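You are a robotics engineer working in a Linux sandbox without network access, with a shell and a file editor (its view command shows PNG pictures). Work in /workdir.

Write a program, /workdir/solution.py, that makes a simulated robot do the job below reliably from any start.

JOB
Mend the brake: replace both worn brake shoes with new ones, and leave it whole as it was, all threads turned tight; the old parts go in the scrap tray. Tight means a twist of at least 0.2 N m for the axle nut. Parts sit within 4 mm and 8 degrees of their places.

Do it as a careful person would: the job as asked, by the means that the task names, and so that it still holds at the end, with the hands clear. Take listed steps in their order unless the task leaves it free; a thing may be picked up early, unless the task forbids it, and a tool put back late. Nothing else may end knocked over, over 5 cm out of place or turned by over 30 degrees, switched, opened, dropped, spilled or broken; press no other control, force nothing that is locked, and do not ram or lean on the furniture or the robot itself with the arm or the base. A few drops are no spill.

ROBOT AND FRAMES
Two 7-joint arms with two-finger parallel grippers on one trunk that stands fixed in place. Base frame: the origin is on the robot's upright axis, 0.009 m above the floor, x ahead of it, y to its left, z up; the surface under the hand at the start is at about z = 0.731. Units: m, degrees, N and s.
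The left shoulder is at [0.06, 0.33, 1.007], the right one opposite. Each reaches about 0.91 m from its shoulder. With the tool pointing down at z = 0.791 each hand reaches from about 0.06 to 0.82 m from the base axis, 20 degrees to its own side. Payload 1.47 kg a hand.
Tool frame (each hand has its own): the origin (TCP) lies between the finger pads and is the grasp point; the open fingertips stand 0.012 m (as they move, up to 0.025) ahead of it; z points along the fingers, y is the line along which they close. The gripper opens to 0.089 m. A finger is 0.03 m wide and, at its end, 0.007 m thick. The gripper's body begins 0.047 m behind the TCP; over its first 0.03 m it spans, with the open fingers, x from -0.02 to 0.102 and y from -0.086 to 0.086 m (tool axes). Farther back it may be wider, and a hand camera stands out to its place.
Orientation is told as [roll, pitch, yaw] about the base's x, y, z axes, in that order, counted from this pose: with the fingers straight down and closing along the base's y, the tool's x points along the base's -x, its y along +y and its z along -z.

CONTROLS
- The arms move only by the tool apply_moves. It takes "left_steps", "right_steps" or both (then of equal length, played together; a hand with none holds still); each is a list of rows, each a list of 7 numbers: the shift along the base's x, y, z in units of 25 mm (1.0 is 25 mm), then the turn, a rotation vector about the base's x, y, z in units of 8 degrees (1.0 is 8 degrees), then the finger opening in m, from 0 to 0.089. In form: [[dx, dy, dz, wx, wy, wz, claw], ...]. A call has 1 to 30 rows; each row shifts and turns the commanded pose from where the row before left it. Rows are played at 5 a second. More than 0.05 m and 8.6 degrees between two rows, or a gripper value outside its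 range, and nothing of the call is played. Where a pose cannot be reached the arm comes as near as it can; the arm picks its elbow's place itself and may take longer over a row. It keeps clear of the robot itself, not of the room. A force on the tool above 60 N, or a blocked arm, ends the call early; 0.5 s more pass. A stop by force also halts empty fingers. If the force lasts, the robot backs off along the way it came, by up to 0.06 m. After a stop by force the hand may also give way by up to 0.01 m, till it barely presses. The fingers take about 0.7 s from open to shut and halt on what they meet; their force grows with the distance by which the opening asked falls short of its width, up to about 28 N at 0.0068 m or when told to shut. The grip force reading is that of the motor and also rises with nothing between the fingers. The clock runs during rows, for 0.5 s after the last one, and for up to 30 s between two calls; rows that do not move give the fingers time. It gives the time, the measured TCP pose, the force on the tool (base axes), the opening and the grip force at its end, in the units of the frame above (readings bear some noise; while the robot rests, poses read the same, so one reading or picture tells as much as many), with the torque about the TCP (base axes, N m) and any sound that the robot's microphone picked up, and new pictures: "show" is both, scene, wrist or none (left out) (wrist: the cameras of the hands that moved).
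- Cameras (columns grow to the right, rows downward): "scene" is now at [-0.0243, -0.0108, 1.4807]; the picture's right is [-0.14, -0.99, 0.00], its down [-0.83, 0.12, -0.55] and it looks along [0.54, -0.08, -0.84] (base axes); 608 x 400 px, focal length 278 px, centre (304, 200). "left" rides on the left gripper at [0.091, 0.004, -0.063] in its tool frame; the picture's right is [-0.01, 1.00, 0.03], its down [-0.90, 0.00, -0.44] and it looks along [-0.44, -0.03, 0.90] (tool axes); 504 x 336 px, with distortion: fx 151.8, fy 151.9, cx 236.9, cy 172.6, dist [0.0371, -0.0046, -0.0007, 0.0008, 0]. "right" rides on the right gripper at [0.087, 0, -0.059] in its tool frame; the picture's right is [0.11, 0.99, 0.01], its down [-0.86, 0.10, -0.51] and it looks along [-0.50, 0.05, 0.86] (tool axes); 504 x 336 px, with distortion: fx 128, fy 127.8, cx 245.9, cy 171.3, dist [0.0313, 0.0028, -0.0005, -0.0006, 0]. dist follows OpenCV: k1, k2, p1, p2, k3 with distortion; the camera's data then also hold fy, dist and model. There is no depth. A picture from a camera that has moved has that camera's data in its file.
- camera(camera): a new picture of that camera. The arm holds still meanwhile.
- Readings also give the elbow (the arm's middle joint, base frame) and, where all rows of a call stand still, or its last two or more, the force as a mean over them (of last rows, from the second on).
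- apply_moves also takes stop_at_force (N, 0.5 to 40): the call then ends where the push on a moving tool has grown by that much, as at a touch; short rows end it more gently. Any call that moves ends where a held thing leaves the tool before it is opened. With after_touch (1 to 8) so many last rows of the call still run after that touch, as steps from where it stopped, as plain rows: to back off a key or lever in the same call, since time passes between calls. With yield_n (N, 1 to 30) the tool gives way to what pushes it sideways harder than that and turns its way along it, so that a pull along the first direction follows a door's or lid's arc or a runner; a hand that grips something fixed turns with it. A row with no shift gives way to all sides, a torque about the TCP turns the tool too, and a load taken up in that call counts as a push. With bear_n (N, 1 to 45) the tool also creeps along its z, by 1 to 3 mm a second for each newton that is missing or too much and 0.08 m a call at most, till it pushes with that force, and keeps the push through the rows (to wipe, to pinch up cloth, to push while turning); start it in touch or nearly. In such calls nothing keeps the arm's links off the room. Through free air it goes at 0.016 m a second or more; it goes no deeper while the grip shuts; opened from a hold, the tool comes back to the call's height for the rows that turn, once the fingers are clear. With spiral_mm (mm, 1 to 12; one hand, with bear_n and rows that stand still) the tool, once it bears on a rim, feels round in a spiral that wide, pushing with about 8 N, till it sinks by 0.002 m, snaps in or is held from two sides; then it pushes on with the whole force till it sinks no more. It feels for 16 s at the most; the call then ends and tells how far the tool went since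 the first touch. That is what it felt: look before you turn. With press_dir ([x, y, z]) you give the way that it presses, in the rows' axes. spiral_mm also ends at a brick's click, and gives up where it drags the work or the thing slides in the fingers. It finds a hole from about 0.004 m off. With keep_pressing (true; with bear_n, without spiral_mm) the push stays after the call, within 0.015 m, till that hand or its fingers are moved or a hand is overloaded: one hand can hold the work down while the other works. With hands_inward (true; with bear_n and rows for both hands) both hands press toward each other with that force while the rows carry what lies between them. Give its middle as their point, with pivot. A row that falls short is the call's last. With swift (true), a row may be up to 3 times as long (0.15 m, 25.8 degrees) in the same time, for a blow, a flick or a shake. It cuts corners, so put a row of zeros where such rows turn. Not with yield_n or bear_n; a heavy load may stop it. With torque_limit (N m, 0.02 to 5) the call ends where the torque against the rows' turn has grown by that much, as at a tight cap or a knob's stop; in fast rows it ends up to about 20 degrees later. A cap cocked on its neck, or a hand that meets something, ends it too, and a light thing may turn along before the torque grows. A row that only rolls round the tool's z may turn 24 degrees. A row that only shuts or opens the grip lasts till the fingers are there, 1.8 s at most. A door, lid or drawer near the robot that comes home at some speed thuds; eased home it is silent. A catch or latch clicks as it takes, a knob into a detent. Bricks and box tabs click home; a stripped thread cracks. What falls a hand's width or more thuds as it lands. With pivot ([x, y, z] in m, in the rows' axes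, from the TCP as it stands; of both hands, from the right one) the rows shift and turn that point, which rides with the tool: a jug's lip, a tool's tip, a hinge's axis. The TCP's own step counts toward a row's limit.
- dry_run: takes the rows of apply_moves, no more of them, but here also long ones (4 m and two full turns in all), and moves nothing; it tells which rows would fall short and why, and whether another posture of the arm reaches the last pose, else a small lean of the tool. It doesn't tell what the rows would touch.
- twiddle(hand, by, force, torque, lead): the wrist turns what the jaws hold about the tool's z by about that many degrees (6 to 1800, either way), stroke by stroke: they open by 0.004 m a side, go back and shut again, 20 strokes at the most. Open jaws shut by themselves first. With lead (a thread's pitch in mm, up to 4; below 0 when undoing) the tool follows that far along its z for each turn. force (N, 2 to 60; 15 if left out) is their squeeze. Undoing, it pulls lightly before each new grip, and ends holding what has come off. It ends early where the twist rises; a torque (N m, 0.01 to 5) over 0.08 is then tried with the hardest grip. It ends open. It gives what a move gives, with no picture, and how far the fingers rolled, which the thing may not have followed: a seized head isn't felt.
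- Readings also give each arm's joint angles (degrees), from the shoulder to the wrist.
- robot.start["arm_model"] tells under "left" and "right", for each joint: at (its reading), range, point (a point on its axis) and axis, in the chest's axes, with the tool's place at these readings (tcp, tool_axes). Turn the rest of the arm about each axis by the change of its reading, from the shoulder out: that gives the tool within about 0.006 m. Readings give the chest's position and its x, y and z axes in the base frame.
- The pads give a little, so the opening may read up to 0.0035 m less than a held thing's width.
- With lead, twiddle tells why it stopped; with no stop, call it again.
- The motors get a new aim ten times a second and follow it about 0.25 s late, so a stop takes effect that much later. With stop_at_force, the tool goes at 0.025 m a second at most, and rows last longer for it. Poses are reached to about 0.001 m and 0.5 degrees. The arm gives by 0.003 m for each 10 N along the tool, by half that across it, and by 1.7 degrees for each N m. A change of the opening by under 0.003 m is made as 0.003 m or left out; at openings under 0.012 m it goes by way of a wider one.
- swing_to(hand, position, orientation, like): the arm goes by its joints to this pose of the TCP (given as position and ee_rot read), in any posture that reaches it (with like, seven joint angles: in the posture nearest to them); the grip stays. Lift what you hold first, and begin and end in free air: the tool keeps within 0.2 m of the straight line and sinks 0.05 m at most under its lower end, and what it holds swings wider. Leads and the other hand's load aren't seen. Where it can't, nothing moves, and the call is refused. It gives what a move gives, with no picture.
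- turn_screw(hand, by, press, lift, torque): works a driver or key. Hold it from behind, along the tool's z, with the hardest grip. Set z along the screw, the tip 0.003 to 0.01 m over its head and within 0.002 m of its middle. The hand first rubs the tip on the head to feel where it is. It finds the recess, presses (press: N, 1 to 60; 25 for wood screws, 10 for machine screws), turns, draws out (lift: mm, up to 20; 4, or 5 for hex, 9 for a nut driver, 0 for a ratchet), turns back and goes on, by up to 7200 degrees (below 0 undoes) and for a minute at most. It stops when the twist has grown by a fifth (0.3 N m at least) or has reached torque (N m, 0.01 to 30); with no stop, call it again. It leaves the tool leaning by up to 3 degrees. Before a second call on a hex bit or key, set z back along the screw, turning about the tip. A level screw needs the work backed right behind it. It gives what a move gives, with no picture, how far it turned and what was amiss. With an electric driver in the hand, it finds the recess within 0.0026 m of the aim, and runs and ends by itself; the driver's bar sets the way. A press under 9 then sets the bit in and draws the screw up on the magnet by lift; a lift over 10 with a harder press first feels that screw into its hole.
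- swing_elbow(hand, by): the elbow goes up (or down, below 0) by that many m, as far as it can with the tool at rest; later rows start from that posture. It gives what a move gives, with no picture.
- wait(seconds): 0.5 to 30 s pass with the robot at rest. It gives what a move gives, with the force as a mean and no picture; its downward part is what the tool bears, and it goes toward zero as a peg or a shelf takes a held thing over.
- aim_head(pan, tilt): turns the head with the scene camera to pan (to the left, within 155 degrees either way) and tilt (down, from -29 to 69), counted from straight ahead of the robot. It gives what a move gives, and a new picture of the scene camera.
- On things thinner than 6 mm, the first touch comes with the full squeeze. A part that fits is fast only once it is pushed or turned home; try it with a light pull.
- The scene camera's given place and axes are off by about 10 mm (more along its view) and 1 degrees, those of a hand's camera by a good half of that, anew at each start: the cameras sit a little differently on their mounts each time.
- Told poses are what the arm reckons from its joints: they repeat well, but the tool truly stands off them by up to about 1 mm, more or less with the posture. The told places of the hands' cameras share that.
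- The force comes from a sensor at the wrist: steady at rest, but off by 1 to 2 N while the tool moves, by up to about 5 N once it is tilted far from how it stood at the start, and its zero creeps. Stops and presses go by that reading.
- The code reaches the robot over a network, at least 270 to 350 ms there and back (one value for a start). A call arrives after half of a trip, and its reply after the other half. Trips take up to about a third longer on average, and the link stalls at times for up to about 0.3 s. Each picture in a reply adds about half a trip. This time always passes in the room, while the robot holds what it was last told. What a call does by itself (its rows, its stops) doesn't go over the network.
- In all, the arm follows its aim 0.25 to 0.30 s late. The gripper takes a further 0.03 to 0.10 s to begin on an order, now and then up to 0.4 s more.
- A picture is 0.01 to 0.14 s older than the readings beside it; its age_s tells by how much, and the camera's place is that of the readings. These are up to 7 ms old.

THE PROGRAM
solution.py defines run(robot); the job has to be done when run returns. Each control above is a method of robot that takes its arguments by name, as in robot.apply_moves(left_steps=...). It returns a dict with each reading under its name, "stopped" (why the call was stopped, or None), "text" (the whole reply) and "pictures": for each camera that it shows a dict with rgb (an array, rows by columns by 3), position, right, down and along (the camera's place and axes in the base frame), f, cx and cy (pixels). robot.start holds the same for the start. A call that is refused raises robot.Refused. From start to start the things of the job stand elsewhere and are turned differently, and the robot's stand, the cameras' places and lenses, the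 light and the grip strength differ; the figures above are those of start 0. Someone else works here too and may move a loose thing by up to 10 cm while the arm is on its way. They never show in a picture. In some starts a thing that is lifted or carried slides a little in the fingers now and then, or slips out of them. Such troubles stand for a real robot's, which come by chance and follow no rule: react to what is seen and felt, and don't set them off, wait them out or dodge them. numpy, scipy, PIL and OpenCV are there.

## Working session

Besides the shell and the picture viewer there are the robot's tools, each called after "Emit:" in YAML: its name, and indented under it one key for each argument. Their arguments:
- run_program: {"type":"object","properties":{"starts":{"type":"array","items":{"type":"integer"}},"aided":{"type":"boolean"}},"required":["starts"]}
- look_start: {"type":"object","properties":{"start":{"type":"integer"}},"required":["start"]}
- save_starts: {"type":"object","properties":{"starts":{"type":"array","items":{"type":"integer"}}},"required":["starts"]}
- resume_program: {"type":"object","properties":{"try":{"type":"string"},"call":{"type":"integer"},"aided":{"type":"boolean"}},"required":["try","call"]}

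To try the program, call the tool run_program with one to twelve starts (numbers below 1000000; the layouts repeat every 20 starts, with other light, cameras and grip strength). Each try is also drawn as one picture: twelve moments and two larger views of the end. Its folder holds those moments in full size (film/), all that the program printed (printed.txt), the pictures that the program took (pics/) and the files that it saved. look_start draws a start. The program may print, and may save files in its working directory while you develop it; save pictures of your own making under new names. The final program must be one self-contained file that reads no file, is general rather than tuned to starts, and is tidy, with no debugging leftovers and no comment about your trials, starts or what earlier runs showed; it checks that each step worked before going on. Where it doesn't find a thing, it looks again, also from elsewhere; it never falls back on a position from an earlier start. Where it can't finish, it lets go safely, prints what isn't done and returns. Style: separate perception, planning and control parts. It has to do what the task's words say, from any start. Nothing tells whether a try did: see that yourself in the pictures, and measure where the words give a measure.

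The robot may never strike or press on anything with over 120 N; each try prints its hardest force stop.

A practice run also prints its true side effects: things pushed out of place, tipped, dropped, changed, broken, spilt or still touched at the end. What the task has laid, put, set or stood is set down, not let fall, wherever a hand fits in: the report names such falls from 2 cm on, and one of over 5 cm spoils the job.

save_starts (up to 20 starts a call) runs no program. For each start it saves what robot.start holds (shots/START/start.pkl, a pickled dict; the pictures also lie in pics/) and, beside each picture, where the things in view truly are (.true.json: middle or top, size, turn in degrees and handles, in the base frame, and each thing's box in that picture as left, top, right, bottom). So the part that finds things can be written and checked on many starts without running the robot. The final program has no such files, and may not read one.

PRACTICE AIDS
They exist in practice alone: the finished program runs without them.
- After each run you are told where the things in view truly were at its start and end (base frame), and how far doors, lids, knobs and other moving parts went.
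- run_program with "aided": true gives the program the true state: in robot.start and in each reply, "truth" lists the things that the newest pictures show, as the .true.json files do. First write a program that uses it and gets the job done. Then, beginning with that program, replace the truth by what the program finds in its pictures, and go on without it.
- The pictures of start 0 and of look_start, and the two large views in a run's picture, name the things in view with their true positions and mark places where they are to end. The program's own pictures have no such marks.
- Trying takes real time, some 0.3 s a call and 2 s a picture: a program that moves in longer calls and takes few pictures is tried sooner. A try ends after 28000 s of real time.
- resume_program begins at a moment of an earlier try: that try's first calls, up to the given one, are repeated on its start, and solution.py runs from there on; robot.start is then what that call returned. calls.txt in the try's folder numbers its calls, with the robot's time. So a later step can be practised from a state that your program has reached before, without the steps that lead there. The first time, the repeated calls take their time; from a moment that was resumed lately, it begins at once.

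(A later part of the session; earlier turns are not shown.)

```bash
cd /workdir/dev/src; cat 00_head.py 50_control.py
```

```text
"""Replace both shoes of a drum brake.

The brake is opened (nut, washer, drum, spring), the worn shoes are laid in the scrap tray, the new
ones are fitted, and the brake is closed again in the reverse order and its nut is turned tight.

Parts of this file: frames, shapes, perception, planning, control, and the job itself.
Lengths are in metres and angles in degrees; only the drawings of the shapes are in millimetres.
"""
import itertools
from contextlib import suppress
from dataclasses import dataclass, field, replace
from functools import cached_property

import cv2
import numpy as np
from numpy.linalg import inv, norm
from scipy.ndimage import maximum_filter
from scipy.spatial import cKDTree
from scipy.spatial.transform import Rotation

MM = 0.001
UP = np.array([0.0, 0.0, 1.0])


class Trouble(Exception):
    """A step of the job cannot be done."""


class Setback(Exception):
    """A part has slipped, was missed or is not where it was; the step can be tried again."""


# ======================================================================================
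# Frames (4 x 4 matrices)
# ======================================================================================

def shift(x=0.0, y=0.0, z=0.0):
    frame = np.eye(4)
    frame[:3, 3] = x, y, z
    return frame


def turn(x=0.0, y=0.0, z=0.0):
    frame = np.eye(4)
    frame[:3, :3] = cv2.Rodrigues(np.radians(np.array([x, y, z], float)))[0]
    return frame


def nudge(step):
    """A small motion: three shifts in millimetres and a rotation vector in degrees."""
    return shift(*np.asarray(step[:3]) * MM) @ turn(*step[3:6])


def transform(frame, points):
    if frame.ndim > 2:
        return points @ np.swapaxes(frame[:, :3, :3], 1, 2) + frame[:, None, :3, 3]
    return np.asarray(points) @ frame[:3, :3].T + frame[:3, 3]


def bearing(vector):
    return np.degrees(np.arctan2(vector[..., 1], vector[..., 0]))


def about(point, motion):
    return shift(*point) @ motion @ shift(*-np.asarray(point))


def at_height(pose, z):
    pose = pose.copy()
    pose[..., 2, 3] = z
    return pose


def rotation_between(start, end):
    """The rotation vector, in base axes, that takes one frame's axes to the other's."""
    return Rotation.from_matrix(end[:3, :3] @ start[:3, :3].T).as_rotvec(degrees=True)


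def distance(one, other):
    return float(norm(one[:3, 3] - other[:3, 3]))


DOWN = turn(x=180)  # the tool pointing down, its camera on the +x side


# ======================================================================================
# Control: one arm with its gripper and camera
# ======================================================================================

WIDE = 0.089


class Arm:
    ROW_SHIFT, ROW_TURN, ROWS = 0.025, 8.0, 30
    DRAW = 0.03  # how far the fingers are drawn back from what they let go

    def __init__(self, robot, side):
        self.robot, self.side = robot, side
        self.kinematics = Kinematics(robot.start, side)
        self.load, self.hold = None, None  # the part in the fingers, and the grip on it
        self.trim = np.eye(4)              # from heights as its camera sees them to heights as it feels them
        self.resting = False
        self._read(robot.start)
        self.aim, self.claw = self.pose, min(self.opening, WIDE)
        picture = robot.start["pictures"][side]
        self.camera = Camera(side, inv(self.pose) @ told_frame(picture), picture["f"])

    def _read(self, reply):
        angles = Rotation.from_euler("xyz", reply[f"{self.side}_ee_rot"], degrees=True)
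        self.pose = shift(*reply[f"{self.side}_position"]) @ turn(*angles.as_rotvec(degrees=True)) @ turn(y=180)
        self.opening = reply[f"{self.side}_gripper_width"]
        self.joints, self.torque = reply[f"{self.side}_joint angles"], reply[f"{self.side}_torque"]
        self.stop = reply.get("stopped") or ("out of reach" if "out of reach" in reply.get("text", "") else "")
        if self.stop:
            self.aim = self.pose
        if self.load:
            self._check_load(self.load)

    def _check_load(self, part):
        part.pose = self.pose @ inv(self.hold.tool)
        if "left the tool" in self.stop or self.hold.width - self.opening > 0.004:
            self.aim, self.load = self.pose, None
            raise Setback(f"the {part.name} slipped out of the fingers")

    @property
    def loose(self):
        """The load has slid so far that the fingers hold only its edge."""
        return self.hold.width - self.opening > 0.0013

    @property
    def arrived(self):
        near = distance(self.pose, self.aim) < 0.006 and norm(rotation_between(self.pose, self.aim)) < 3
        return near and not self.stop

    def _play(self, rows, **options):
        self._read(self.robot.apply_moves(**{f"{self.side}_steps": rows}, **options))

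    def look(self):
        return View(self.robot.camera(camera=self.side)["pictures"][self.side], self.camera, self.opening)

    def grip(self, opening):
        self.claw = float(min(opening, WIDE))
        self._play([[0.0] * 6 + [self.claw]] * 2)

    def move(self, *targets, step=0.03, touch=None):
        """Go straight from pose to pose; with touch, only till that force is felt. Tells if nothing stopped it."""
        rows = []
        for target in targets:
            way, twist = target[:3, 3] - self.aim[:3, 3], rotation_between(self.aim, target)
            count = int(max(norm(way) / step, norm(twist) / self.ROW_TURN)) + 1
            rows += [[*(np.r_[way / self.ROW_SHIFT, twist / self.ROW_TURN] / count).tolist(), self.claw]] * count
            self.aim = target
        for done in range(0, len(rows), self.ROWS):
            self._play(rows[done:done + self.ROWS], **({"stop_at_force": touch} if touch else {}))
            if self.stop:
                return False
        return True

    def feel(self, target, touch, step=0.005):
        """Go toward a pose till something is met twice at the same place. Tells how far the pose still is."""
        met = None
        for _ in range(12):
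            if self.move(target, step=step, touch=touch) or met is not None and distance(met, self.pose) < 0.0015:
                break
            met = self.pose
        return distance(self.aim, target)

    def seek(self):
        """Press lightly and feel round in a spiral. Tells whether the load is held by its peg or has sunk onto it."""
        start = self.pose
        self._play([[0.0] * 6 + [self.claw]] * 4, bear_n=8, spiral_mm=4)
        self.aim, way = self.pose, (start - self.pose)[:3, 3]
        return way[2] < 0.006 and norm(way[:2]) < (0.005 if way[2] > 0.0015 else 0.002)

    def swing(self, target):
        """Go to a pose by the joints, into the upright posture; in a straight line if the robot finds no such way."""
        angles = Rotation.from_matrix((target @ turn(y=180))[:3, :3]).as_euler("xyz", degrees=True)
        self.resting = False
        try:
            reply = self.robot.swing_to(hand=self.side, position=target[:3, 3].tolist(), orientation=angles.tolist(),
                                        like=self.kinematics.posture(target).tolist())
        except self.robot.Refused:
            self.move(*self.kinematics.route(self.aim, self.joints, target, 8)[1:])
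        else:
            self.aim = target
            self._read(reply)
        if not self.arrived:
            raise Setback(f"the {self.side} arm did not get where it was sent")

    def rise(self, z):
        if self.aim[2, 3] < z - MM:
            self.move(at_height(self.aim, z))

    def travel(self, target, clear):
        """Go to a pose, or to the place over it at the clear height, without sinking below that."""
        steep = max(self.aim[2, 2], target[2, 2]) > -0.8  # a hand that leans far dips as it swings
        clear += 0.06 * steep
        self.rise(clear)
        target = self.kinematics.within_reach(at_height(target, max(clear, target[2, 3])), 0.004)
        stages = int(abs(self.kinematics.radius(target) - self.kinematics.radius(self.aim)) / 0.15) + 2 + steep
        for pose in self.kinematics.route(self.aim, self.joints, target, stages)[1:]:
            self.swing(pose)

    def retire(self, clear):
        if not self.resting:
            self.travel(self.kinematics.rest(), clear)
            self.resting = True

    def take(self, part, grip):
        self.hold = grip
        self.grip(0)
        if abs(self.opening - grip.width) > 0.0035:
            raise Setback(f"the fingers did not close on the {part.name}")
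        self.load, self.hold = part, replace(grip, width=self.opening)

    def release(self):
        """Open the fingers a little and draw them back."""
        self.load = None
        self.grip(min(self.hold.opening, self.hold.width + 0.011))
        self.move(self.aim @ shift(z=-self.DRAW), step=0.01)

    def lay_down(self):
        """Lower the load straight onto whatever is under it, and let go."""
        self.feel(shift(z=-0.25) @ self.aim, 4, 0.003)
        self.release()

    def tip_off(self, lean):
        """Set down again what clings to an open finger, and tip the finger off it."""
        drawn = self.aim
        self.feel(drawn @ shift(z=self.DRAW), 4, 0.003)
        self.move(self.aim @ about((0, 0, finger_reach(self.opening)), turn(x=lean)), touch=6)
        self.move(shift(z=self.DRAW) @ self.aim, drawn, step=0.01)

    def twiddle(self, **options):
        """Turn what is between the fingers stroke by stroke. Tells why that stopped, if it did."""
        self._read(self.robot.twiddle(hand=self.side, **options))
        self.aim, self.claw = self.pose, self.opening
        if "nothing" in self.stop:
            raise Setback("the fingers have lost the nut")
        return self.stop

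    def tighten(self, torque):
        """Shut the fingers and turn them clockwise bit by bit till they feel this torque. Tells the most felt."""
        idle, felt = self.torque[2], [0.0]
        self.grip(0)
        while max(felt) < torque and len(felt) < 40:
            self.move(self.aim @ turn(z=1.5))
            felt.append(self.torque[2] - idle)
        return max(felt)
```

```bash
cd /workdir/dev/src; cat 60_job.py
```

```text
# ======================================================================================
# The job
# ======================================================================================

PITCH = 1.75             # of the axle's thread (mm)
TIGHT, FIRM = 0.23, 0.3  # the least twist that will do for the nut, and the twist aimed at (N m)
HOVER = shift(z=-0.028)  # from a grip back to where the hand takes its last look

# Places in the brake's frame over which the hands look down on the bench.
VIEWPOINTS = {"left": ((-0.22, -0.08), (-0.03, -0.16)), "right": ((0.3, -0.02), (0.13, -0.13))}
FURTHER_VIEWPOINTS = (((-0.2, 0.02), (0.2, -0.05)), ((-0.3, -0.04), (0.1, 0.02)), ((-0.12, -0.12), (0.28, -0.14)))


class Job:
    ATTEMPTS = 10

    def __init__(self, robot):
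        self.robot = robot
        self.arms = [Arm(robot, side) for side in ("left", "right")]
        self.scene = self.planner = None
        self.cruise = BENCH_HEIGHT + CRUISE + 0.01

    def steps(self):
        return [
            ("find the brake, the new shoes and the scrap tray", self.survey),
            ("take off the nut", lambda: self.park(self.scene.nut)),
            ("take off the washer", lambda: self.park(self.scene.washer)),
            ("take off the drum", lambda: self.park(self.scene.drum)),
            ("take off the spring", lambda: self.park(self.scene.spring)),
            ("scrap the left shoe", lambda: self.scrap(self.scene.worn_shoes[1])),
            ("scrap the right shoe", lambda: self.scrap(self.scene.worn_shoes[0])),
            ("fit the right shoe", lambda: self.fit_shoe(self.scene.new_shoes[0])),
            ("fit the left shoe", lambda: self.fit_shoe(self.scene.new_shoes[1])),
            ("fit the spring", lambda: self.fit(self.scene.spring)),
            ("fit the drum", lambda: self.fit(self.scene.drum)),
            ("fit the washer", lambda: self.fit(self.scene.washer)),
            ("fit and tighten the nut", lambda: self.fit(self.scene.nut)),
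            ("see that both worn shoes lie in the tray", self.check_tray)]

    # ---- Looking

    def send(self, arm, target):
        """Bring an arm to a pose, or over it, with the other arm out of the way."""
        for other in self.arms:
            if other is not arm:
                other.retire(self.cruise)
        arm.travel(target, self.cruise)

    def look_from(self, arm, pose, opening):
        self.send(arm, pose)
        if abs(arm.claw - opening) > MM / 10:
            arm.grip(opening)
        return arm.look()

    def look_near(self, arm, pose, opening):
        """A view from a pose or, where the arm does not get there, from one that is easier to reach."""
        poses = (arm.kinematics.within_reach(pose, spare) for spare in (0.02, 0.04, 0.07))
        return first_success(lambda pose: self.look_from(arm, pose, opening), poses)

    def look_down(self, arm, place):
        return self.look_near(arm, looking_down(arm, place), WIDE)

    def look_round(self, arm, centre, openings):
        """Views from a hand that turns over a point, one for each opening of its fingers."""
        over = shift(*centre[:2], self.cruise)
        headings = arm.kinematics.outward(over) + np.linspace(-140, 140, len(openings))
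        return [self.look_near(arm, over @ turn(z=heading) @ DOWN, opening)
                for heading, opening in zip(headings, openings)]

    def measure_brake(self, pan):
        """Find the brake and correct the hands' cameras by it. Returns it with the far and the near views."""
        for arm in self.arms:
            arm.retire(self.cruise)
        brake = spot_brake(View(self.robot.aim_head(pan=pan, tilt=54)["pictures"]["scene"], Camera("scene")))
        overviews, close_views = [], []
        for arm in sorted(self.arms, key=lambda arm: arm.kinematics.radius(brake.pose)):
            far = [self.look_down(arm, brake.pose @ shift(*place)) for place in VIEWPOINTS[arm.side]]
            near = self.look_round(arm, brake.pose[:3, 3], (0.07, 0.05, 0.035, 0.018))
            calibrate(arm.camera, far + near, brake, first=not overviews)
            overviews, close_views = overviews + far, close_views + near
        self.scene = Scene(brake)
        self.scene.find_nut(close_views)
        return brake, overviews, close_views

    def survey(self):
        brake, overviews, close_views = first_success(self.measure_brake, (0, 25, -25))
        scene = self.scene
        self.planner, self.cruise = Planner(scene, self.arms), scene.cruise

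        def find_things(viewpoints):
            for place in (scene.frame @ shift(*viewpoint) for viewpoint in viewpoints):
                overviews.append(self.look_down(self.planner.nearest_arm(place), place))
            scene.find_tray(overviews)
            scene.find_new_shoes(overviews)
            scene.bench.survey(overviews + close_views, [brake], scene.bodies)
            self.planner.parking(scene.drum)  # the views have to show room for the largest part

        first_success(find_things, ((), *FURTHER_VIEWPOINTS))
        for arm in sorted(self.arms, key=lambda arm: arm.resting):
            self.touch_bench(arm)

    def touch_bench(self, arm):
        pose, opening = self.planner.sounding(arm)
        self.send(arm, pose)
        arm.grip(opening)
        arm.feel(shift(z=0.007) @ pose, 6)
        arm.feel(shift(z=-0.007) @ pose, 3.5, 0.0015)
        if distance(arm.pose, pose) < 0.005:
            arm.trim = shift(z=arm.pose[2, 3] - pose[2, 3])

    def find(self, part):
        """Look for a part that has fallen or has been moved."""
        def seen_near(centre):
            views = self.look_round(self.planner.nearest_arm(shift(*centre)), centre, [WIDE] * 5)
            return self.scene.locate(part, views, centre)

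        for centre in self.planner.lookouts(part):
            if seen_near(centre):
                well_in_view = norm((part.middle - centre)[:2]) < 0.05
                if well_in_view or seen_near(self.planner.lookouts(part)[0]):
                    return
        raise Trouble(f"the {part.name} is nowhere to be seen")

    def find_tray(self):
        def look(offset):
            place = shift(*self.scene.tray.pose[:3, 3]) @ shift(*offset)
            self.scene.find_tray([self.look_down(self.planner.nearest_arm(place), place)])

        first_success(look, [(0, 0), (-0.08, 0), (0, 0.08), (0, -0.08)])

    def look_after(self, bodies):
        for body in bodies:
            if body is self.scene.tray:
                self.find_tray()
            else:
                self.find(body)

    # ---- Taking a part

    def approach(self, part, plan):
        """Plan a move and bring its hand over the part. Whatever is no longer in its place is looked for first."""
        sought = []
        while True:
            move = plan(part)
            view = self.look_from(move.arm, part.pose @ move.grip.tool @ HOVER, move.grip.opening)
            gone = self.scene.missing(view, part) + ([] if self.scene.confirm(part, view) else [part])
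            gone = [body for body in gone if body not in sought]
            if not gone:
                return move
            self.look_after(gone)
            sought += gone

    def pick_up(self, part, move):
        arm, grip, scene = move.arm, move.grip, self.scene
        arm.hold = grip
        arm.feel(part.pose @ grip.tool @ HOVER, 8)
        if not scene.confirm(part, arm.look()):
            raise Setback(f"the {part.name} is not where it was")
        target = arm.trim @ part.pose @ grip.tool
        arm.move(target @ HOVER)
        if arm.feel(target, 4, 0.003) > 0.003:
            raise Setback(f"the fingers met something beside the {part.name}")
        if abs(arm.pose[2, 3] - target[2, 3]) > 0.0004 and not arm.stop:
            arm.move(shift(z=target[2, 3] - arm.pose[2, 3]) @ arm.aim)
        if part is scene.nut and scene.on_axle(part):
            self.unscrew(arm)
        arm.take(part, grip)

    def centre_on_axle(self, arm):
        """Set the open fingers upright round the nut, high enough to stay off the washer for another turn or two."""
        lowest = arm.trim @ self.scene.seat(self.scene.nut) @ shift(z=finger_reach(arm.hold.width) + 0.0045)
        upright = turn(z=bearing(arm.pose[:3, 0])) @ DOWN
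        arm.move(shift(*lowest[:2, 3], max(lowest[2, 3], arm.pose[2, 3])) @ upright)

    def unscrew(self, arm):
        for _ in range(6):
            if "come off" in arm.twiddle(by=-720, force=30, lead=-PITCH * self.scene.scale):
                return
            self.centre_on_axle(arm)
        raise Setback("the axle nut does not come off")

    # ---- Putting a part down

    def bring(self, arm, goal):
        """Lift the load clear and carry it to over a pose."""
        way, name = self.planner.way(arm, goal @ arm.hold.tool), arm.load.name
        stuck = way[0, 2, 3] > arm.aim[2, 3] and arm.feel(way[0], 25) > 0.005
        if stuck or arm.loose:
            arm.lay_down()
            raise Setback(f"the {name} does not come free" if stuck else f"the {name} has slid in the fingers")
        arm.move(*way[1:], touch=15)
        if not arm.arrived:
            arm.travel(way[-1], self.cruise + 0.03)

    def follow(self, arm, view):
        self.scene.follow(arm.load, view)
        arm.hold = replace(arm.hold, tool=inv(arm.load.pose) @ arm.pose)

    def let_go(self, arm, part, pose):
        """Leave a part in a pose. Tells whether it is seen to lie there."""
        arm.release()
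        part.pose = pose
        for lean in (15, -15, 22, -22):
            view = arm.look()
            finger = self.scene.clinging(part, view, arm.hold)
            if not finger:
                return part.flat and self.scene.confirm(part, view)
            arm.tip_off(finger * lean)
        return False

    def set_down(self, part, move):
        arm = move.arm
        self.bring(arm, move.goal)
        self.follow(arm, arm.look())
        target = arm.trim @ move.goal @ arm.hold.tool
        arm.move(at_height(target, arm.aim[2, 3]))
        arm.feel(shift(z=0.008) @ target, 8)
        if arm.feel(shift(z=-0.006) @ target, 4, 0.0015) > 0.02:
            self.scene.blocked.append(replace(part, pose=move.goal))
            raise Setback(f"something is in the way of the {part.name}")
        if not self.let_go(arm, part, move.goal):
            self.find(part)

    def swing_out(self, shoe, move):
        move.arm.feel(move.goal @ inv(self.scene.seat(shoe)) @ move.arm.aim, 15, 0.003)
        self.let_go(move.arm, shoe, move.goal)

    def aim_at_seat(self, arm, on_stand):
        """Where the load has to go, by a look at both it and the brake."""
        view = arm.look()
        self.follow(arm, view)
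        self.scene.sight_stand(view)
        return self.scene.stand.pose @ on_stand

    def lower(self, arm, target):
        """Lower the load toward its seat. Tells whether it got there; the nut, whether it got onto its thread."""
        arm.feel(shift(z=-0.004) @ target, 10 if arm.load is self.scene.drum else 4, 0.0015)
        return arm.seek() if arm.load is self.scene.nut else arm.aim[2, 3] - target[2, 3] < 0.003

    def insert(self, part, move):
        arm, scene = move.arm, self.scene
        over = shift(z=(part.entry - part.level) * MM * scene.scale + 0.006) @ arm.trim
        on_stand = inv(scene.stand.pose) @ move.goal
        self.bring(arm, move.goal)
        arm.feel(shift(z=0.003) @ over @ move.goal @ arm.hold.tool, 8)
        for count, offset in enumerate([(0, 0), (0, 0), *arc(0.0012)[::15], *arc(0.0022, 30, 390)[::10]]):
            if count < 2:
                goal = self.aim_at_seat(arm, on_stand)
            target = shift(*offset) @ goal @ arm.hold.tool
            arm.move(over @ target)
            if self.lower(arm, arm.trim @ target):
                break
            arm.move(over @ target, step=0.005)
        else:
            raise Setback(f"the {part.name} does not go into its place")
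        if part is scene.nut:
            arm.load = None
            self.screw_on(arm)
            goal = goal @ turn(z=bearing((inv(goal) @ arm.pose @ inv(arm.hold.tool))[:3, 0]))
        if not self.let_go(arm, part, goal):
            raise Setback(f"the {part.name} does not sit in its place")

    def screw_on(self, arm):
        for turns in np.arange(0, 12, 1.5):
            if "twist" in arm.twiddle(by=540, force=30, lead=PITCH * self.scene.scale, torque=TIGHT):
                break
            self.centre_on_axle(arm)
        if turns < 3 or arm.tighten(FIRM) < TIGHT:
            raise Setback("the axle nut does not run down its thread till it is tight")

    def shut(self, shoe):
        """Push a shoe on its pin against the cam. Tells whether it lies there."""
        arm, start, end = self.planner.shutting(shoe)
        self.send(arm, start)
        arm.grip(0)
        arm.feel(arm.trim @ start, 8)
        arm.feel(arm.trim @ end, 6, 0.0015)
        back = shift(*0.3 * (start - end)[:3, 3]) @ arm.aim
        arm.move(back, shift(z=0.04) @ back, step=0.01)
        shoe.pose = self.scene.seat(shoe)
        return self.scene.confirm(shoe, arm.look()) and distance(shoe.pose, self.scene.seat(shoe)) < 0.003

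    # ---- Whole steps

    def carry(self, part, plan):
        """Move a part as planned, and deal with whatever goes wrong on the way."""
        for _ in range(self.ATTEMPTS):
            move = None
            try:
                if any(arm.load for arm in self.arms):
                    self.put_aside(part)
                move = self.approach(part, plan)
                self.pick_up(part, move)
                if self.scene.on_brake(move.goal):
                    (self.swing_out if move.stopover else self.insert)(part, move)
                else:
                    self.set_down(part, move)
                if not move.stopover:
                    return
            except Setback as setback:
                print(f"Trying again: {setback}.")
                if move:
                    move.grip.cost += 0.3
                if not any(arm.load for arm in self.arms):
                    self.open_hands()
                    self.find(part)
        raise Trouble(f"the {part.name} could not be moved")

    def open_hands(self):
        for arm in self.arms:
            if arm.hold and not arm.resting:
                arm.release()

    def put_aside(self, part):
        self.set_down(part, self.planner.parking(part))
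        if part is self.scene.spring:
            for shoe in self.scene.new_shoes:
                if self.scene.on_brake(shoe.pose):
                    self.shut(shoe)

    def park(self, part):
        self.carry(part, self.planner.parking)

    def scrap(self, shoe):
        self.carry(shoe, self.planner.scrapping)

    def fit(self, part):
        self.carry(part, self.planner.fitting)

    def fit_shoe(self, shoe):
        for _ in range(3):
            self.fit(shoe)
            if self.shut(shoe) or self.shut(shoe):
                return
            self.find(shoe)
        raise Trouble(f"the {shoe.name} does not shut")

    def check_tray(self):
        scene = self.scene
        for _ in range(3):
            place = scene.tray.pose
            self.look_after(scene.missing(self.look_down(self.planner.nearest_arm(place), place)))
            strays = [shoe for shoe in scene.worn_shoes if not scene.in_tray(shoe)]
            if not strays:
                return
            self.scrap(strays[0])
        raise Trouble("a worn shoe does not stay in the tray")

    def withdraw(self):
        """Set down whatever is still held, and take both hands clear."""
        for arm in self.arms:
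            with suppress(Trouble, Setback, self.robot.Refused):
                if arm.load:
                    self.set_down(arm.load, self.planner.parking(arm.load))
            with suppress(Setback, self.robot.Refused):
                if arm.load:
                    arm.lay_down()
                arm.retire(self.cruise)


def first_success(action, variants):
    """Try an action with one variant after the other, till it works."""
    for variant in variants:
        try:
            return action(variant)
        except (Setback, Trouble) as failure:
            reason = str(failure)
    raise Trouble(reason)


def run(robot):
    job = Job(robot)
    steps = job.steps()
    try:
        while steps:
            steps[0][1]()
            steps.pop(0)
        print("The brake has its new shoes and is closed tight; the worn shoes lie in the scrap tray.")
    except (Trouble, Setback, robot.Refused) as trouble:
        print(f"Stopped: {trouble}. Not done: {'; '.join(name for name, _ in steps)}.")
    job.withdraw()
```

```bash
cd /workdir; grep -n "" runs/047_start214/trace.txt | grep -n -B12 -A14 "in the way of the drum" | cut -c1-220; echo; sed -n 108,126p runs/047_start214/calls.txt | cut -c1-220
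```

```text
28-28:[97 399s] feel set_down washer short -0.1 (0.0s)
29-29:[100 402s] confirm washer True ag [0.49, 0.51] moved [ 0.6 -0.7  0. ] [ 0.  0. -0.] err [ 0.1 -0.7 -0.3] yaw -89/-89.0 tilt 0/0 (0.1s)
30-30:[100 402s] parking == drum left cost 1.4  [ 314.5 -234.9  802.5] (0.3s)
31-31:[104 409s] missing  [('tray', 0.57), ('axle n', 0.51), ('washer', 0.52), ('new le', 0.55)] (0.2s)
32-32:[104 409s] confirm drum True ag [0.53, 0.55] moved [ 1.1 -0.5  0.5] [ 0.   0.  -0.1] err [-0.4 -0.1 -0.1] yaw -89/-89.0 tilt 0/0 (0.5s)
33-33:[106 412s] confirm drum True ag [0.49, 0.5] moved [ 0.2 -0.2  0.5] [ 0.1 -0.  -0.1] err [-0.2 -0.3  0.4] yaw -89/-89.0 tilt 0/0 (0.6s)
34-34:[113 443s] follow drum None ag [0.17, 0.2] moved [0. 0. 0.] [0. 0. 0.] err [-0.5 -1.5 23.6] yaw -89/-89.0 tilt 0/1 (1.3s)
35-35:[115 447s]    apply_moves l STOP touch [ 314.3 -235.7  825.7] [-0.3, 0.0, -2.0] 0.0436 
36-36:[116 449s]    apply_moves l STOP touch [ 314.3 -235.4  825.7] [-0.5, 0.0, -2.8] 0.0436 
37-37:[117 450s]    apply_moves l STOP touch [ 314.6 -235.5  825.6] [-0.3, -0.1, -2.9] 0.0436 
38-38:[118 452s]    apply_moves l STOP touch [ 314.7 -235.4  825.6] [0.0, -0.5, -2.0] 0.0436 
39-39:[118 452s] feel set_down drum short 22.8 (0.0s)
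40:40:[118 452s] SETBACK something is in the way of the drum
41:41:[118 452s] PRINT Trying again: something is in the way of the drum.
42-42:[118 452s] parking == drum left cost 7.5  [267.8 164.4 802.5] (0.4s)
43-43:[121 470s]    apply_moves l STOP the held thing left the tool [326.7  99.1 852.3] [0.2, -0.3, 0.1] 0.0 
44-44:[121 470s] SETBACK the drum slipped out of the fingers
45-45:[121 470s] PRINT Trying again: the drum slipped out of the fingers.
46-46:[135 493s] locate drum True ag [0.56, 0.56] moved [  0.3  -4.  -34.2] [ 9.2 -8.4 -7.4] err [0.2 0.2 1. ] yaw -96/-96.0 tilt 13/12 (22.0s)
47-47:[135 493s] parking == drum right cost 2.6  [265.5 304.4 802.5] (1.0s)
48-48:[140 529s] missing  [('tray', 0.51)] (0.1s)
49-49:[140 529s] confirm drum True ag [0.63, 0.64] moved [-0.8 -0.2 -1. ] [-0.4  0.2 -0.1] err [-0.6 -0.   0. ] yaw -96/-96.0 tilt 12/12 (0.4s)
50-50:[142 533s] confirm drum True ag [0.54, 0.56] moved [-0.2  0.2  0.4] [-0.3  0.1 -0.2] err [-0.8  0.2  0.4] yaw -96/-96.0 tilt 12/12 (0.4s)
51-51:[149 554s] follow drum None ag [0.53, 0.53] moved [-1.2  0.5  0.5] [-0.2  0.1  1. ] err [-1.3  0.4 -0.3] yaw -95/-96.0 tilt 0/0 (1.1s)
52-52:[152 561s]    apply_moves r STOP touch [266.7 304.6 802.5] [-0.2, -0.5, -1.8] 0.0436 
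53-53:[153 563s]    apply_moves r STOP touch [266.8 303.2 802.7] [-0.2, -0.5, -1.3] 0.0436 
54-54:[153 563s] feel set_down drum short 1.2 (0.0s)
55-55:[156 566s] confirm drum True ag [0.53, 0.54] moved [ 0.9 -0.4  0. ] [-0.1 -0.1 -0.4] err [-0.6 -0.  -0.5] yaw -96/-97.0 tilt 0/1 (0.4s)

108 417.3 s apply_moves
109 418.9 s apply_moves
110 423.9 s apply_moves
111 436.5 s apply_moves
112 443.1 s apply_moves
113 443.4 s camera
114 445.8 s apply_moves
115 447.3 s apply_moves
116 448.7 s apply_moves
117 450.1 s apply_moves
118 451.6 s apply_moves
119 453.3 s apply_moves
120 466.0 s apply_moves
121 470.0 s apply_moves
122 471.6 s apply_moves
123 473.0 s apply_moves
124 474.3 s apply_moves
125 480.0 s swing_to
126 481.6 s apply_moves
```

```bash
cd /workdir; grep -B22 -A10 "does not go into its place" runs/047_start212/trace.txt | cut -c1-220
```

```text
[285 809s]    apply_moves l STOP touch [458.3  93.6 828.7] [-1.2, 0.3, -0.9] 0.0064 
[286 811s]    apply_moves l STOP touch [458.2  94.5 826.5] [-1.5, 0.3, -0.2] 0.0064 
[287 812s]    apply_moves l STOP touch [457.8  94.2 826.3] [-2.1, 2.6, 0.3] 0.0064 
[287 812s] feel lower new left shoe short 22.0 (0.0s)
[290 816s]    apply_moves l STOP touch [460.3  95.  828.2] [-3.6, 3.0, 0.4] 0.0064 
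[291 817s]    apply_moves l STOP touch [460.6  95.3 827.9] [-4.2, 2.8, 0.8] 0.0064 
[291 817s] feel lower new left shoe short 23.5 (0.0s)
[294 821s]    apply_moves l STOP touch [459.3  94.4 828.1] [-4.1, 4.0, 0.4] 0.0064 
[295 822s]    apply_moves l STOP touch [459.3  94.3 828.1] [-4.1, 3.1, 0.6] 0.0064 
[295 822s] feel lower new left shoe short 23.6 (0.0s)
[298 826s]    apply_moves l STOP touch [458.1  93.7 828.2] [-4.3, 4.8, 1.6] 0.0064 
[299 827s]    apply_moves l STOP touch [458.3  94.2 827.5] [-3.7, 3.1, 0.0] 0.0064 
[299 827s] feel lower new left shoe short 23.0 (0.0s)
[302 831s]    apply_moves l STOP touch [456.8  93.2 826.4] [-1.6, 1.1, -0.4] 0.0064 
[303 833s]    apply_moves l STOP touch [456.7  93.8 826. ] [-0.9, 0.3, -1.0] 0.0064 
[303 833s] feel lower new left shoe short 21.6 (0.0s)
[306 837s]    apply_moves l STOP touch [457.5  93.1 827.3] [-1.8, 1.1, -0.4] 0.0064 
[307 838s]    apply_moves l STOP touch [457.   93.3 826.1] [-1.6, 1.1, -0.7] 0.0064 
[307 838s] feel lower new left shoe short 21.9 (0.0s)
[310 842s]    apply_moves l STOP touch [459.9  94.5 828.3] [-2.0, 0.9, -0.3] 0.0064 
[311 844s]    apply_moves l STOP touch [459.8  94.6 827. ] [-1.4, 0.2, -0.7] 0.0064 
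[311 844s] feel lower new left shoe short 22.8 (0.0s)
[312 845s] SETBACK the new left shoe does not go into its place
[312 845s] PRINT Trying again: the new left shoe does not go into its place.
[312 845s] parking == new left shoe left cost 2.2  [512.8 -87.6 772.5] (0.6s)
[314 850s]    apply_moves l STOP touch [461.9  92.1 838. ] [-1.3, 2.4, -0.5] 0.0064 
[315 852s]    apply_moves l STOP touch [461.5  91.4 835.5] [-1.6, 2.5, -0.8] 0.0064 
[316 854s]    apply_moves l STOP touch [462.7  90.7 824.7] [1.2, 0.3, -1.0] 0.0064 
[317 855s]    apply_moves l STOP the held thing left the tool [461.4  90.7 814.1] [-1.4, 0.0, 0.7] 0.0 
[317 855s] SETBACK the new left shoe slipped out of the fingers
[317 855s] PRINT Trying again: the new left shoe slipped out of the fingers.
[331 878s] locate new left shoe True ag [0.56, 0.56] moved [ 3.9 10.3  7.2] [-85.9  26.6  -5.8] err [ 1.2 -0.2 -1.2] yaw -176/159.0 tilt 90/90 (36.9s)
[331 878s] fitting == new left shoe right cost 2.8 STOPOVER [ 520.3 -181.8  787.4] (0.9s)
[337 921s] missing  [('tray', 0.6), ('axle n', 0.49), ('washer', 0.6), ('drum', 0.62), ('return', 0.45), ('worn r', 0.48), ('worn l', 0.53)] (0.4s)
```

```bash
cd /workdir; grep -B42 "does not go into its place" runs/047_start212/trace.txt | head -22 | cut -c1-220; echo; grep -A32 "does not go into its place" runs/047_start212/trace.txt | tail -22 | cut -c1-220; awk -F'[][ ]' '$2>=268 && $2<=284' runs/047_start212/moves.txt | cut -c1-200 | head -30
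```

```text
[261 775s] follow new left shoe None ag [0.34, 0.35] moved [-0.6  0.7 -1. ] [ 1.5  1.4 -2.9] err [ 5.1 -0.5  6.9] yaw -107/63.0 tilt 2/169 (1.1s)
[261 775s] sight_stand [-0.8  0.5 -0.1] (0.1s)
[263 780s]    apply_moves l STOP touch [457.4  93.3 827.6] [-3.7, 3.0, 0.9] 0.0064 
[264 781s]    apply_moves l STOP touch [457.2  93.6 826. ] [-3.8, 2.5, 1.0] 0.0064 
[265 783s]    apply_moves l STOP touch [457.1  93.7 825.9] [-4.4, 3.3, 2.2] 0.0064 
[265 783s] feel lower new left shoe short 22.0 (0.0s)
[267 784s] follow new left shoe None ag [0.34, 0.39] moved [-1.8 -0.6  0.4] [-1.7  1.4  0.5] err [4.  0.4 4.6] yaw -103/66.0 tilt 2/171 (1.3s)
[267 784s] sight_stand [-0.8  0.4 -0. ] (0.1s)
[269 788s]    apply_moves l STOP touch [458.3  93.6 829. ] [-1.8, 0.8, -0.5] 0.0064 
[270 790s]    apply_moves l STOP touch [458.   94.  827.7] [-1.9, 1.3, -0.1] 0.0064 
[270 790s] feel lower new left shoe short 23.3 (0.0s)
[273 794s]    apply_moves l STOP touch [459.1  94.3 827.7] [-2.0, 0.2, -0.5] 0.0064 
[274 795s]    apply_moves l STOP touch [459.3  94.8 826.5] [-1.5, -0.2, -0.6] 0.0064 
[274 795s] feel lower new left shoe short 22.2 (0.0s)
[277 799s]    apply_moves l STOP touch [459.2  94.4 828.8] [-1.6, 0.7, -0.7] 0.0064 
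[278 800s]    apply_moves l STOP touch [459.1  94.5 828.7] [-1.6, 0.7, -0.9] 0.0064 
[278 800s] feel lower new left shoe short 24.2 (0.0s)
[281 804s]    apply_moves l STOP touch [458.3  93.8 828.4] [-3.2, 3.1, 0.8] 0.0064 
[282 806s]    apply_moves l STOP touch [458.4  93.7 828.5] [-3.9, 2.9, 0.6] 0.0064 
[282 806s] feel lower new left shoe short 24.0 (0.0s)
[285 809s]    apply_moves l STOP touch [458.3  93.6 828.7] [-1.2, 0.3, -0.9] 0.0064 
[286 811s]    apply_moves l STOP touch [458.2  94.5 826.5] [-1.5, 0.3, -0.2] 0.0064 

[337 921s] confirm new left shoe True ag [0.65, 0.67] moved [ 0.5 -0.4  0.5] [-0.3 -0.5 -0.1] err [ 1.8 -0.5 -0.6] yaw 166/159.0 tilt 90/90 (0.4s)
[339 925s] confirm new left shoe True ag [0.63, 0.67] moved [-0.4 -0.1  0.4] [-0.   0.1  0. ] err [ 1.4 -0.6 -0.3] yaw 163/159.0 tilt 90/90 (0.4s)
[347 951s] follow new left shoe None ag [0.51, 0.53] moved [-0.2 -0.4 -0.6] [-0.2  0.3  0.3] err [ 0.6  0.4 -0.7] yaw -26/156.0 tilt 42/138 (0.9s)
[350 958s]    apply_moves r STOP touch [ 521.1 -181.6  787.3] [1.2, 0.8, 0.5] 0.0113 
[351 960s]    apply_moves r STOP touch [ 520.6 -181.3  786.9] [1.0, 1.2, -0.2] 0.0113 
[351 960s] feel set_down new left shoe short -0.4 (0.0s)
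[367 986s] locate new left shoe True ag [0.58, 0.58] moved [  3.8   1.8 -16.1] [ 22.5  35.6 -12.3] err [-0.2  0.7  0. ] yaw -39/142.0 tilt 0/180 (33.2s)
[367 986s] fitting == new left shoe left cost 0.5  [448.   94.1 803.9] (0.4s)
[374 1030s] missing  [('washer', 0.54), ('drum', 0.5)] (0.1s)
[374 1030s] confirm new left shoe True ag [0.51, 0.64] moved [0.  0.4 0. ] [-0.  -0.  -0.1] err [-0.2  1.   0. ] yaw -39/142.0 tilt 0/180 (0.2s)
[376 1036s] confirm new left shoe True ag [0.54, 0.68] moved [-0.1 -0.1  0. ] [-0. -0.  0.] err [-0.3  0.9  0. ] yaw -39/142.0 tilt 0/180 (0.3s)
[385 1067s] follow new left shoe None ag [0.6, 0.6] moved [0.  0.8 0.9] [-0.6  0.4 -0.5] err [ 0.7  0.8 -0.8] yaw -104/77.0 tilt 1/180 (0.9s)
[385 1067s] sight_stand [-0.7  0.4 -0.1] (0.1s)
[387 1074s]    apply_moves l STOP touch [447.8  92.1 802.6] [-1.3, 0.3, -0.1] 0.0084 
[388 1076s]    apply_moves l STOP touch [447.9  92.9 802.6] [-1.1, 0.3, -0.3] 0.0084 
[388 1076s] feel lower new left shoe short -0.2 (0.0s)
[391 1079s] confirm new left shoe True ag [0.68, 0.69] moved [ 0.7  0.3 -0. ] [-0.   0.   0.3] err [1.3 0.6 0.7] yaw -104/77.0 tilt 0/180 (0.2s)
[396 1094s]    apply_moves l STOP touch [451.3  96.7 793.5] [-0.6, 1.1, -0.8] 0.0 
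[397 1096s]    apply_moves l STOP touch [451.   96.8 793.6] [-1.0, 0.8, -0.1] 0.0 
[399 1098s] confirm new left shoe True ag [0.48, 0.65] moved [ 0.5  0.1 -0.1] [-0.   0.  -0.4] err [0.5 1.  0.6] yaw -87/93.0 tilt 0/180 (0.3s)
[399 1098s] fitting == return spring right cost 0.3  [448.7  25.4 801.7] (0.3s)
[406 1113s] missing  [('tray', 0.64), ('axle n', 0.58), ('washer', 0.49), ('worn r', 0.49), ('worn l', 0.42)] (0.2s)
```

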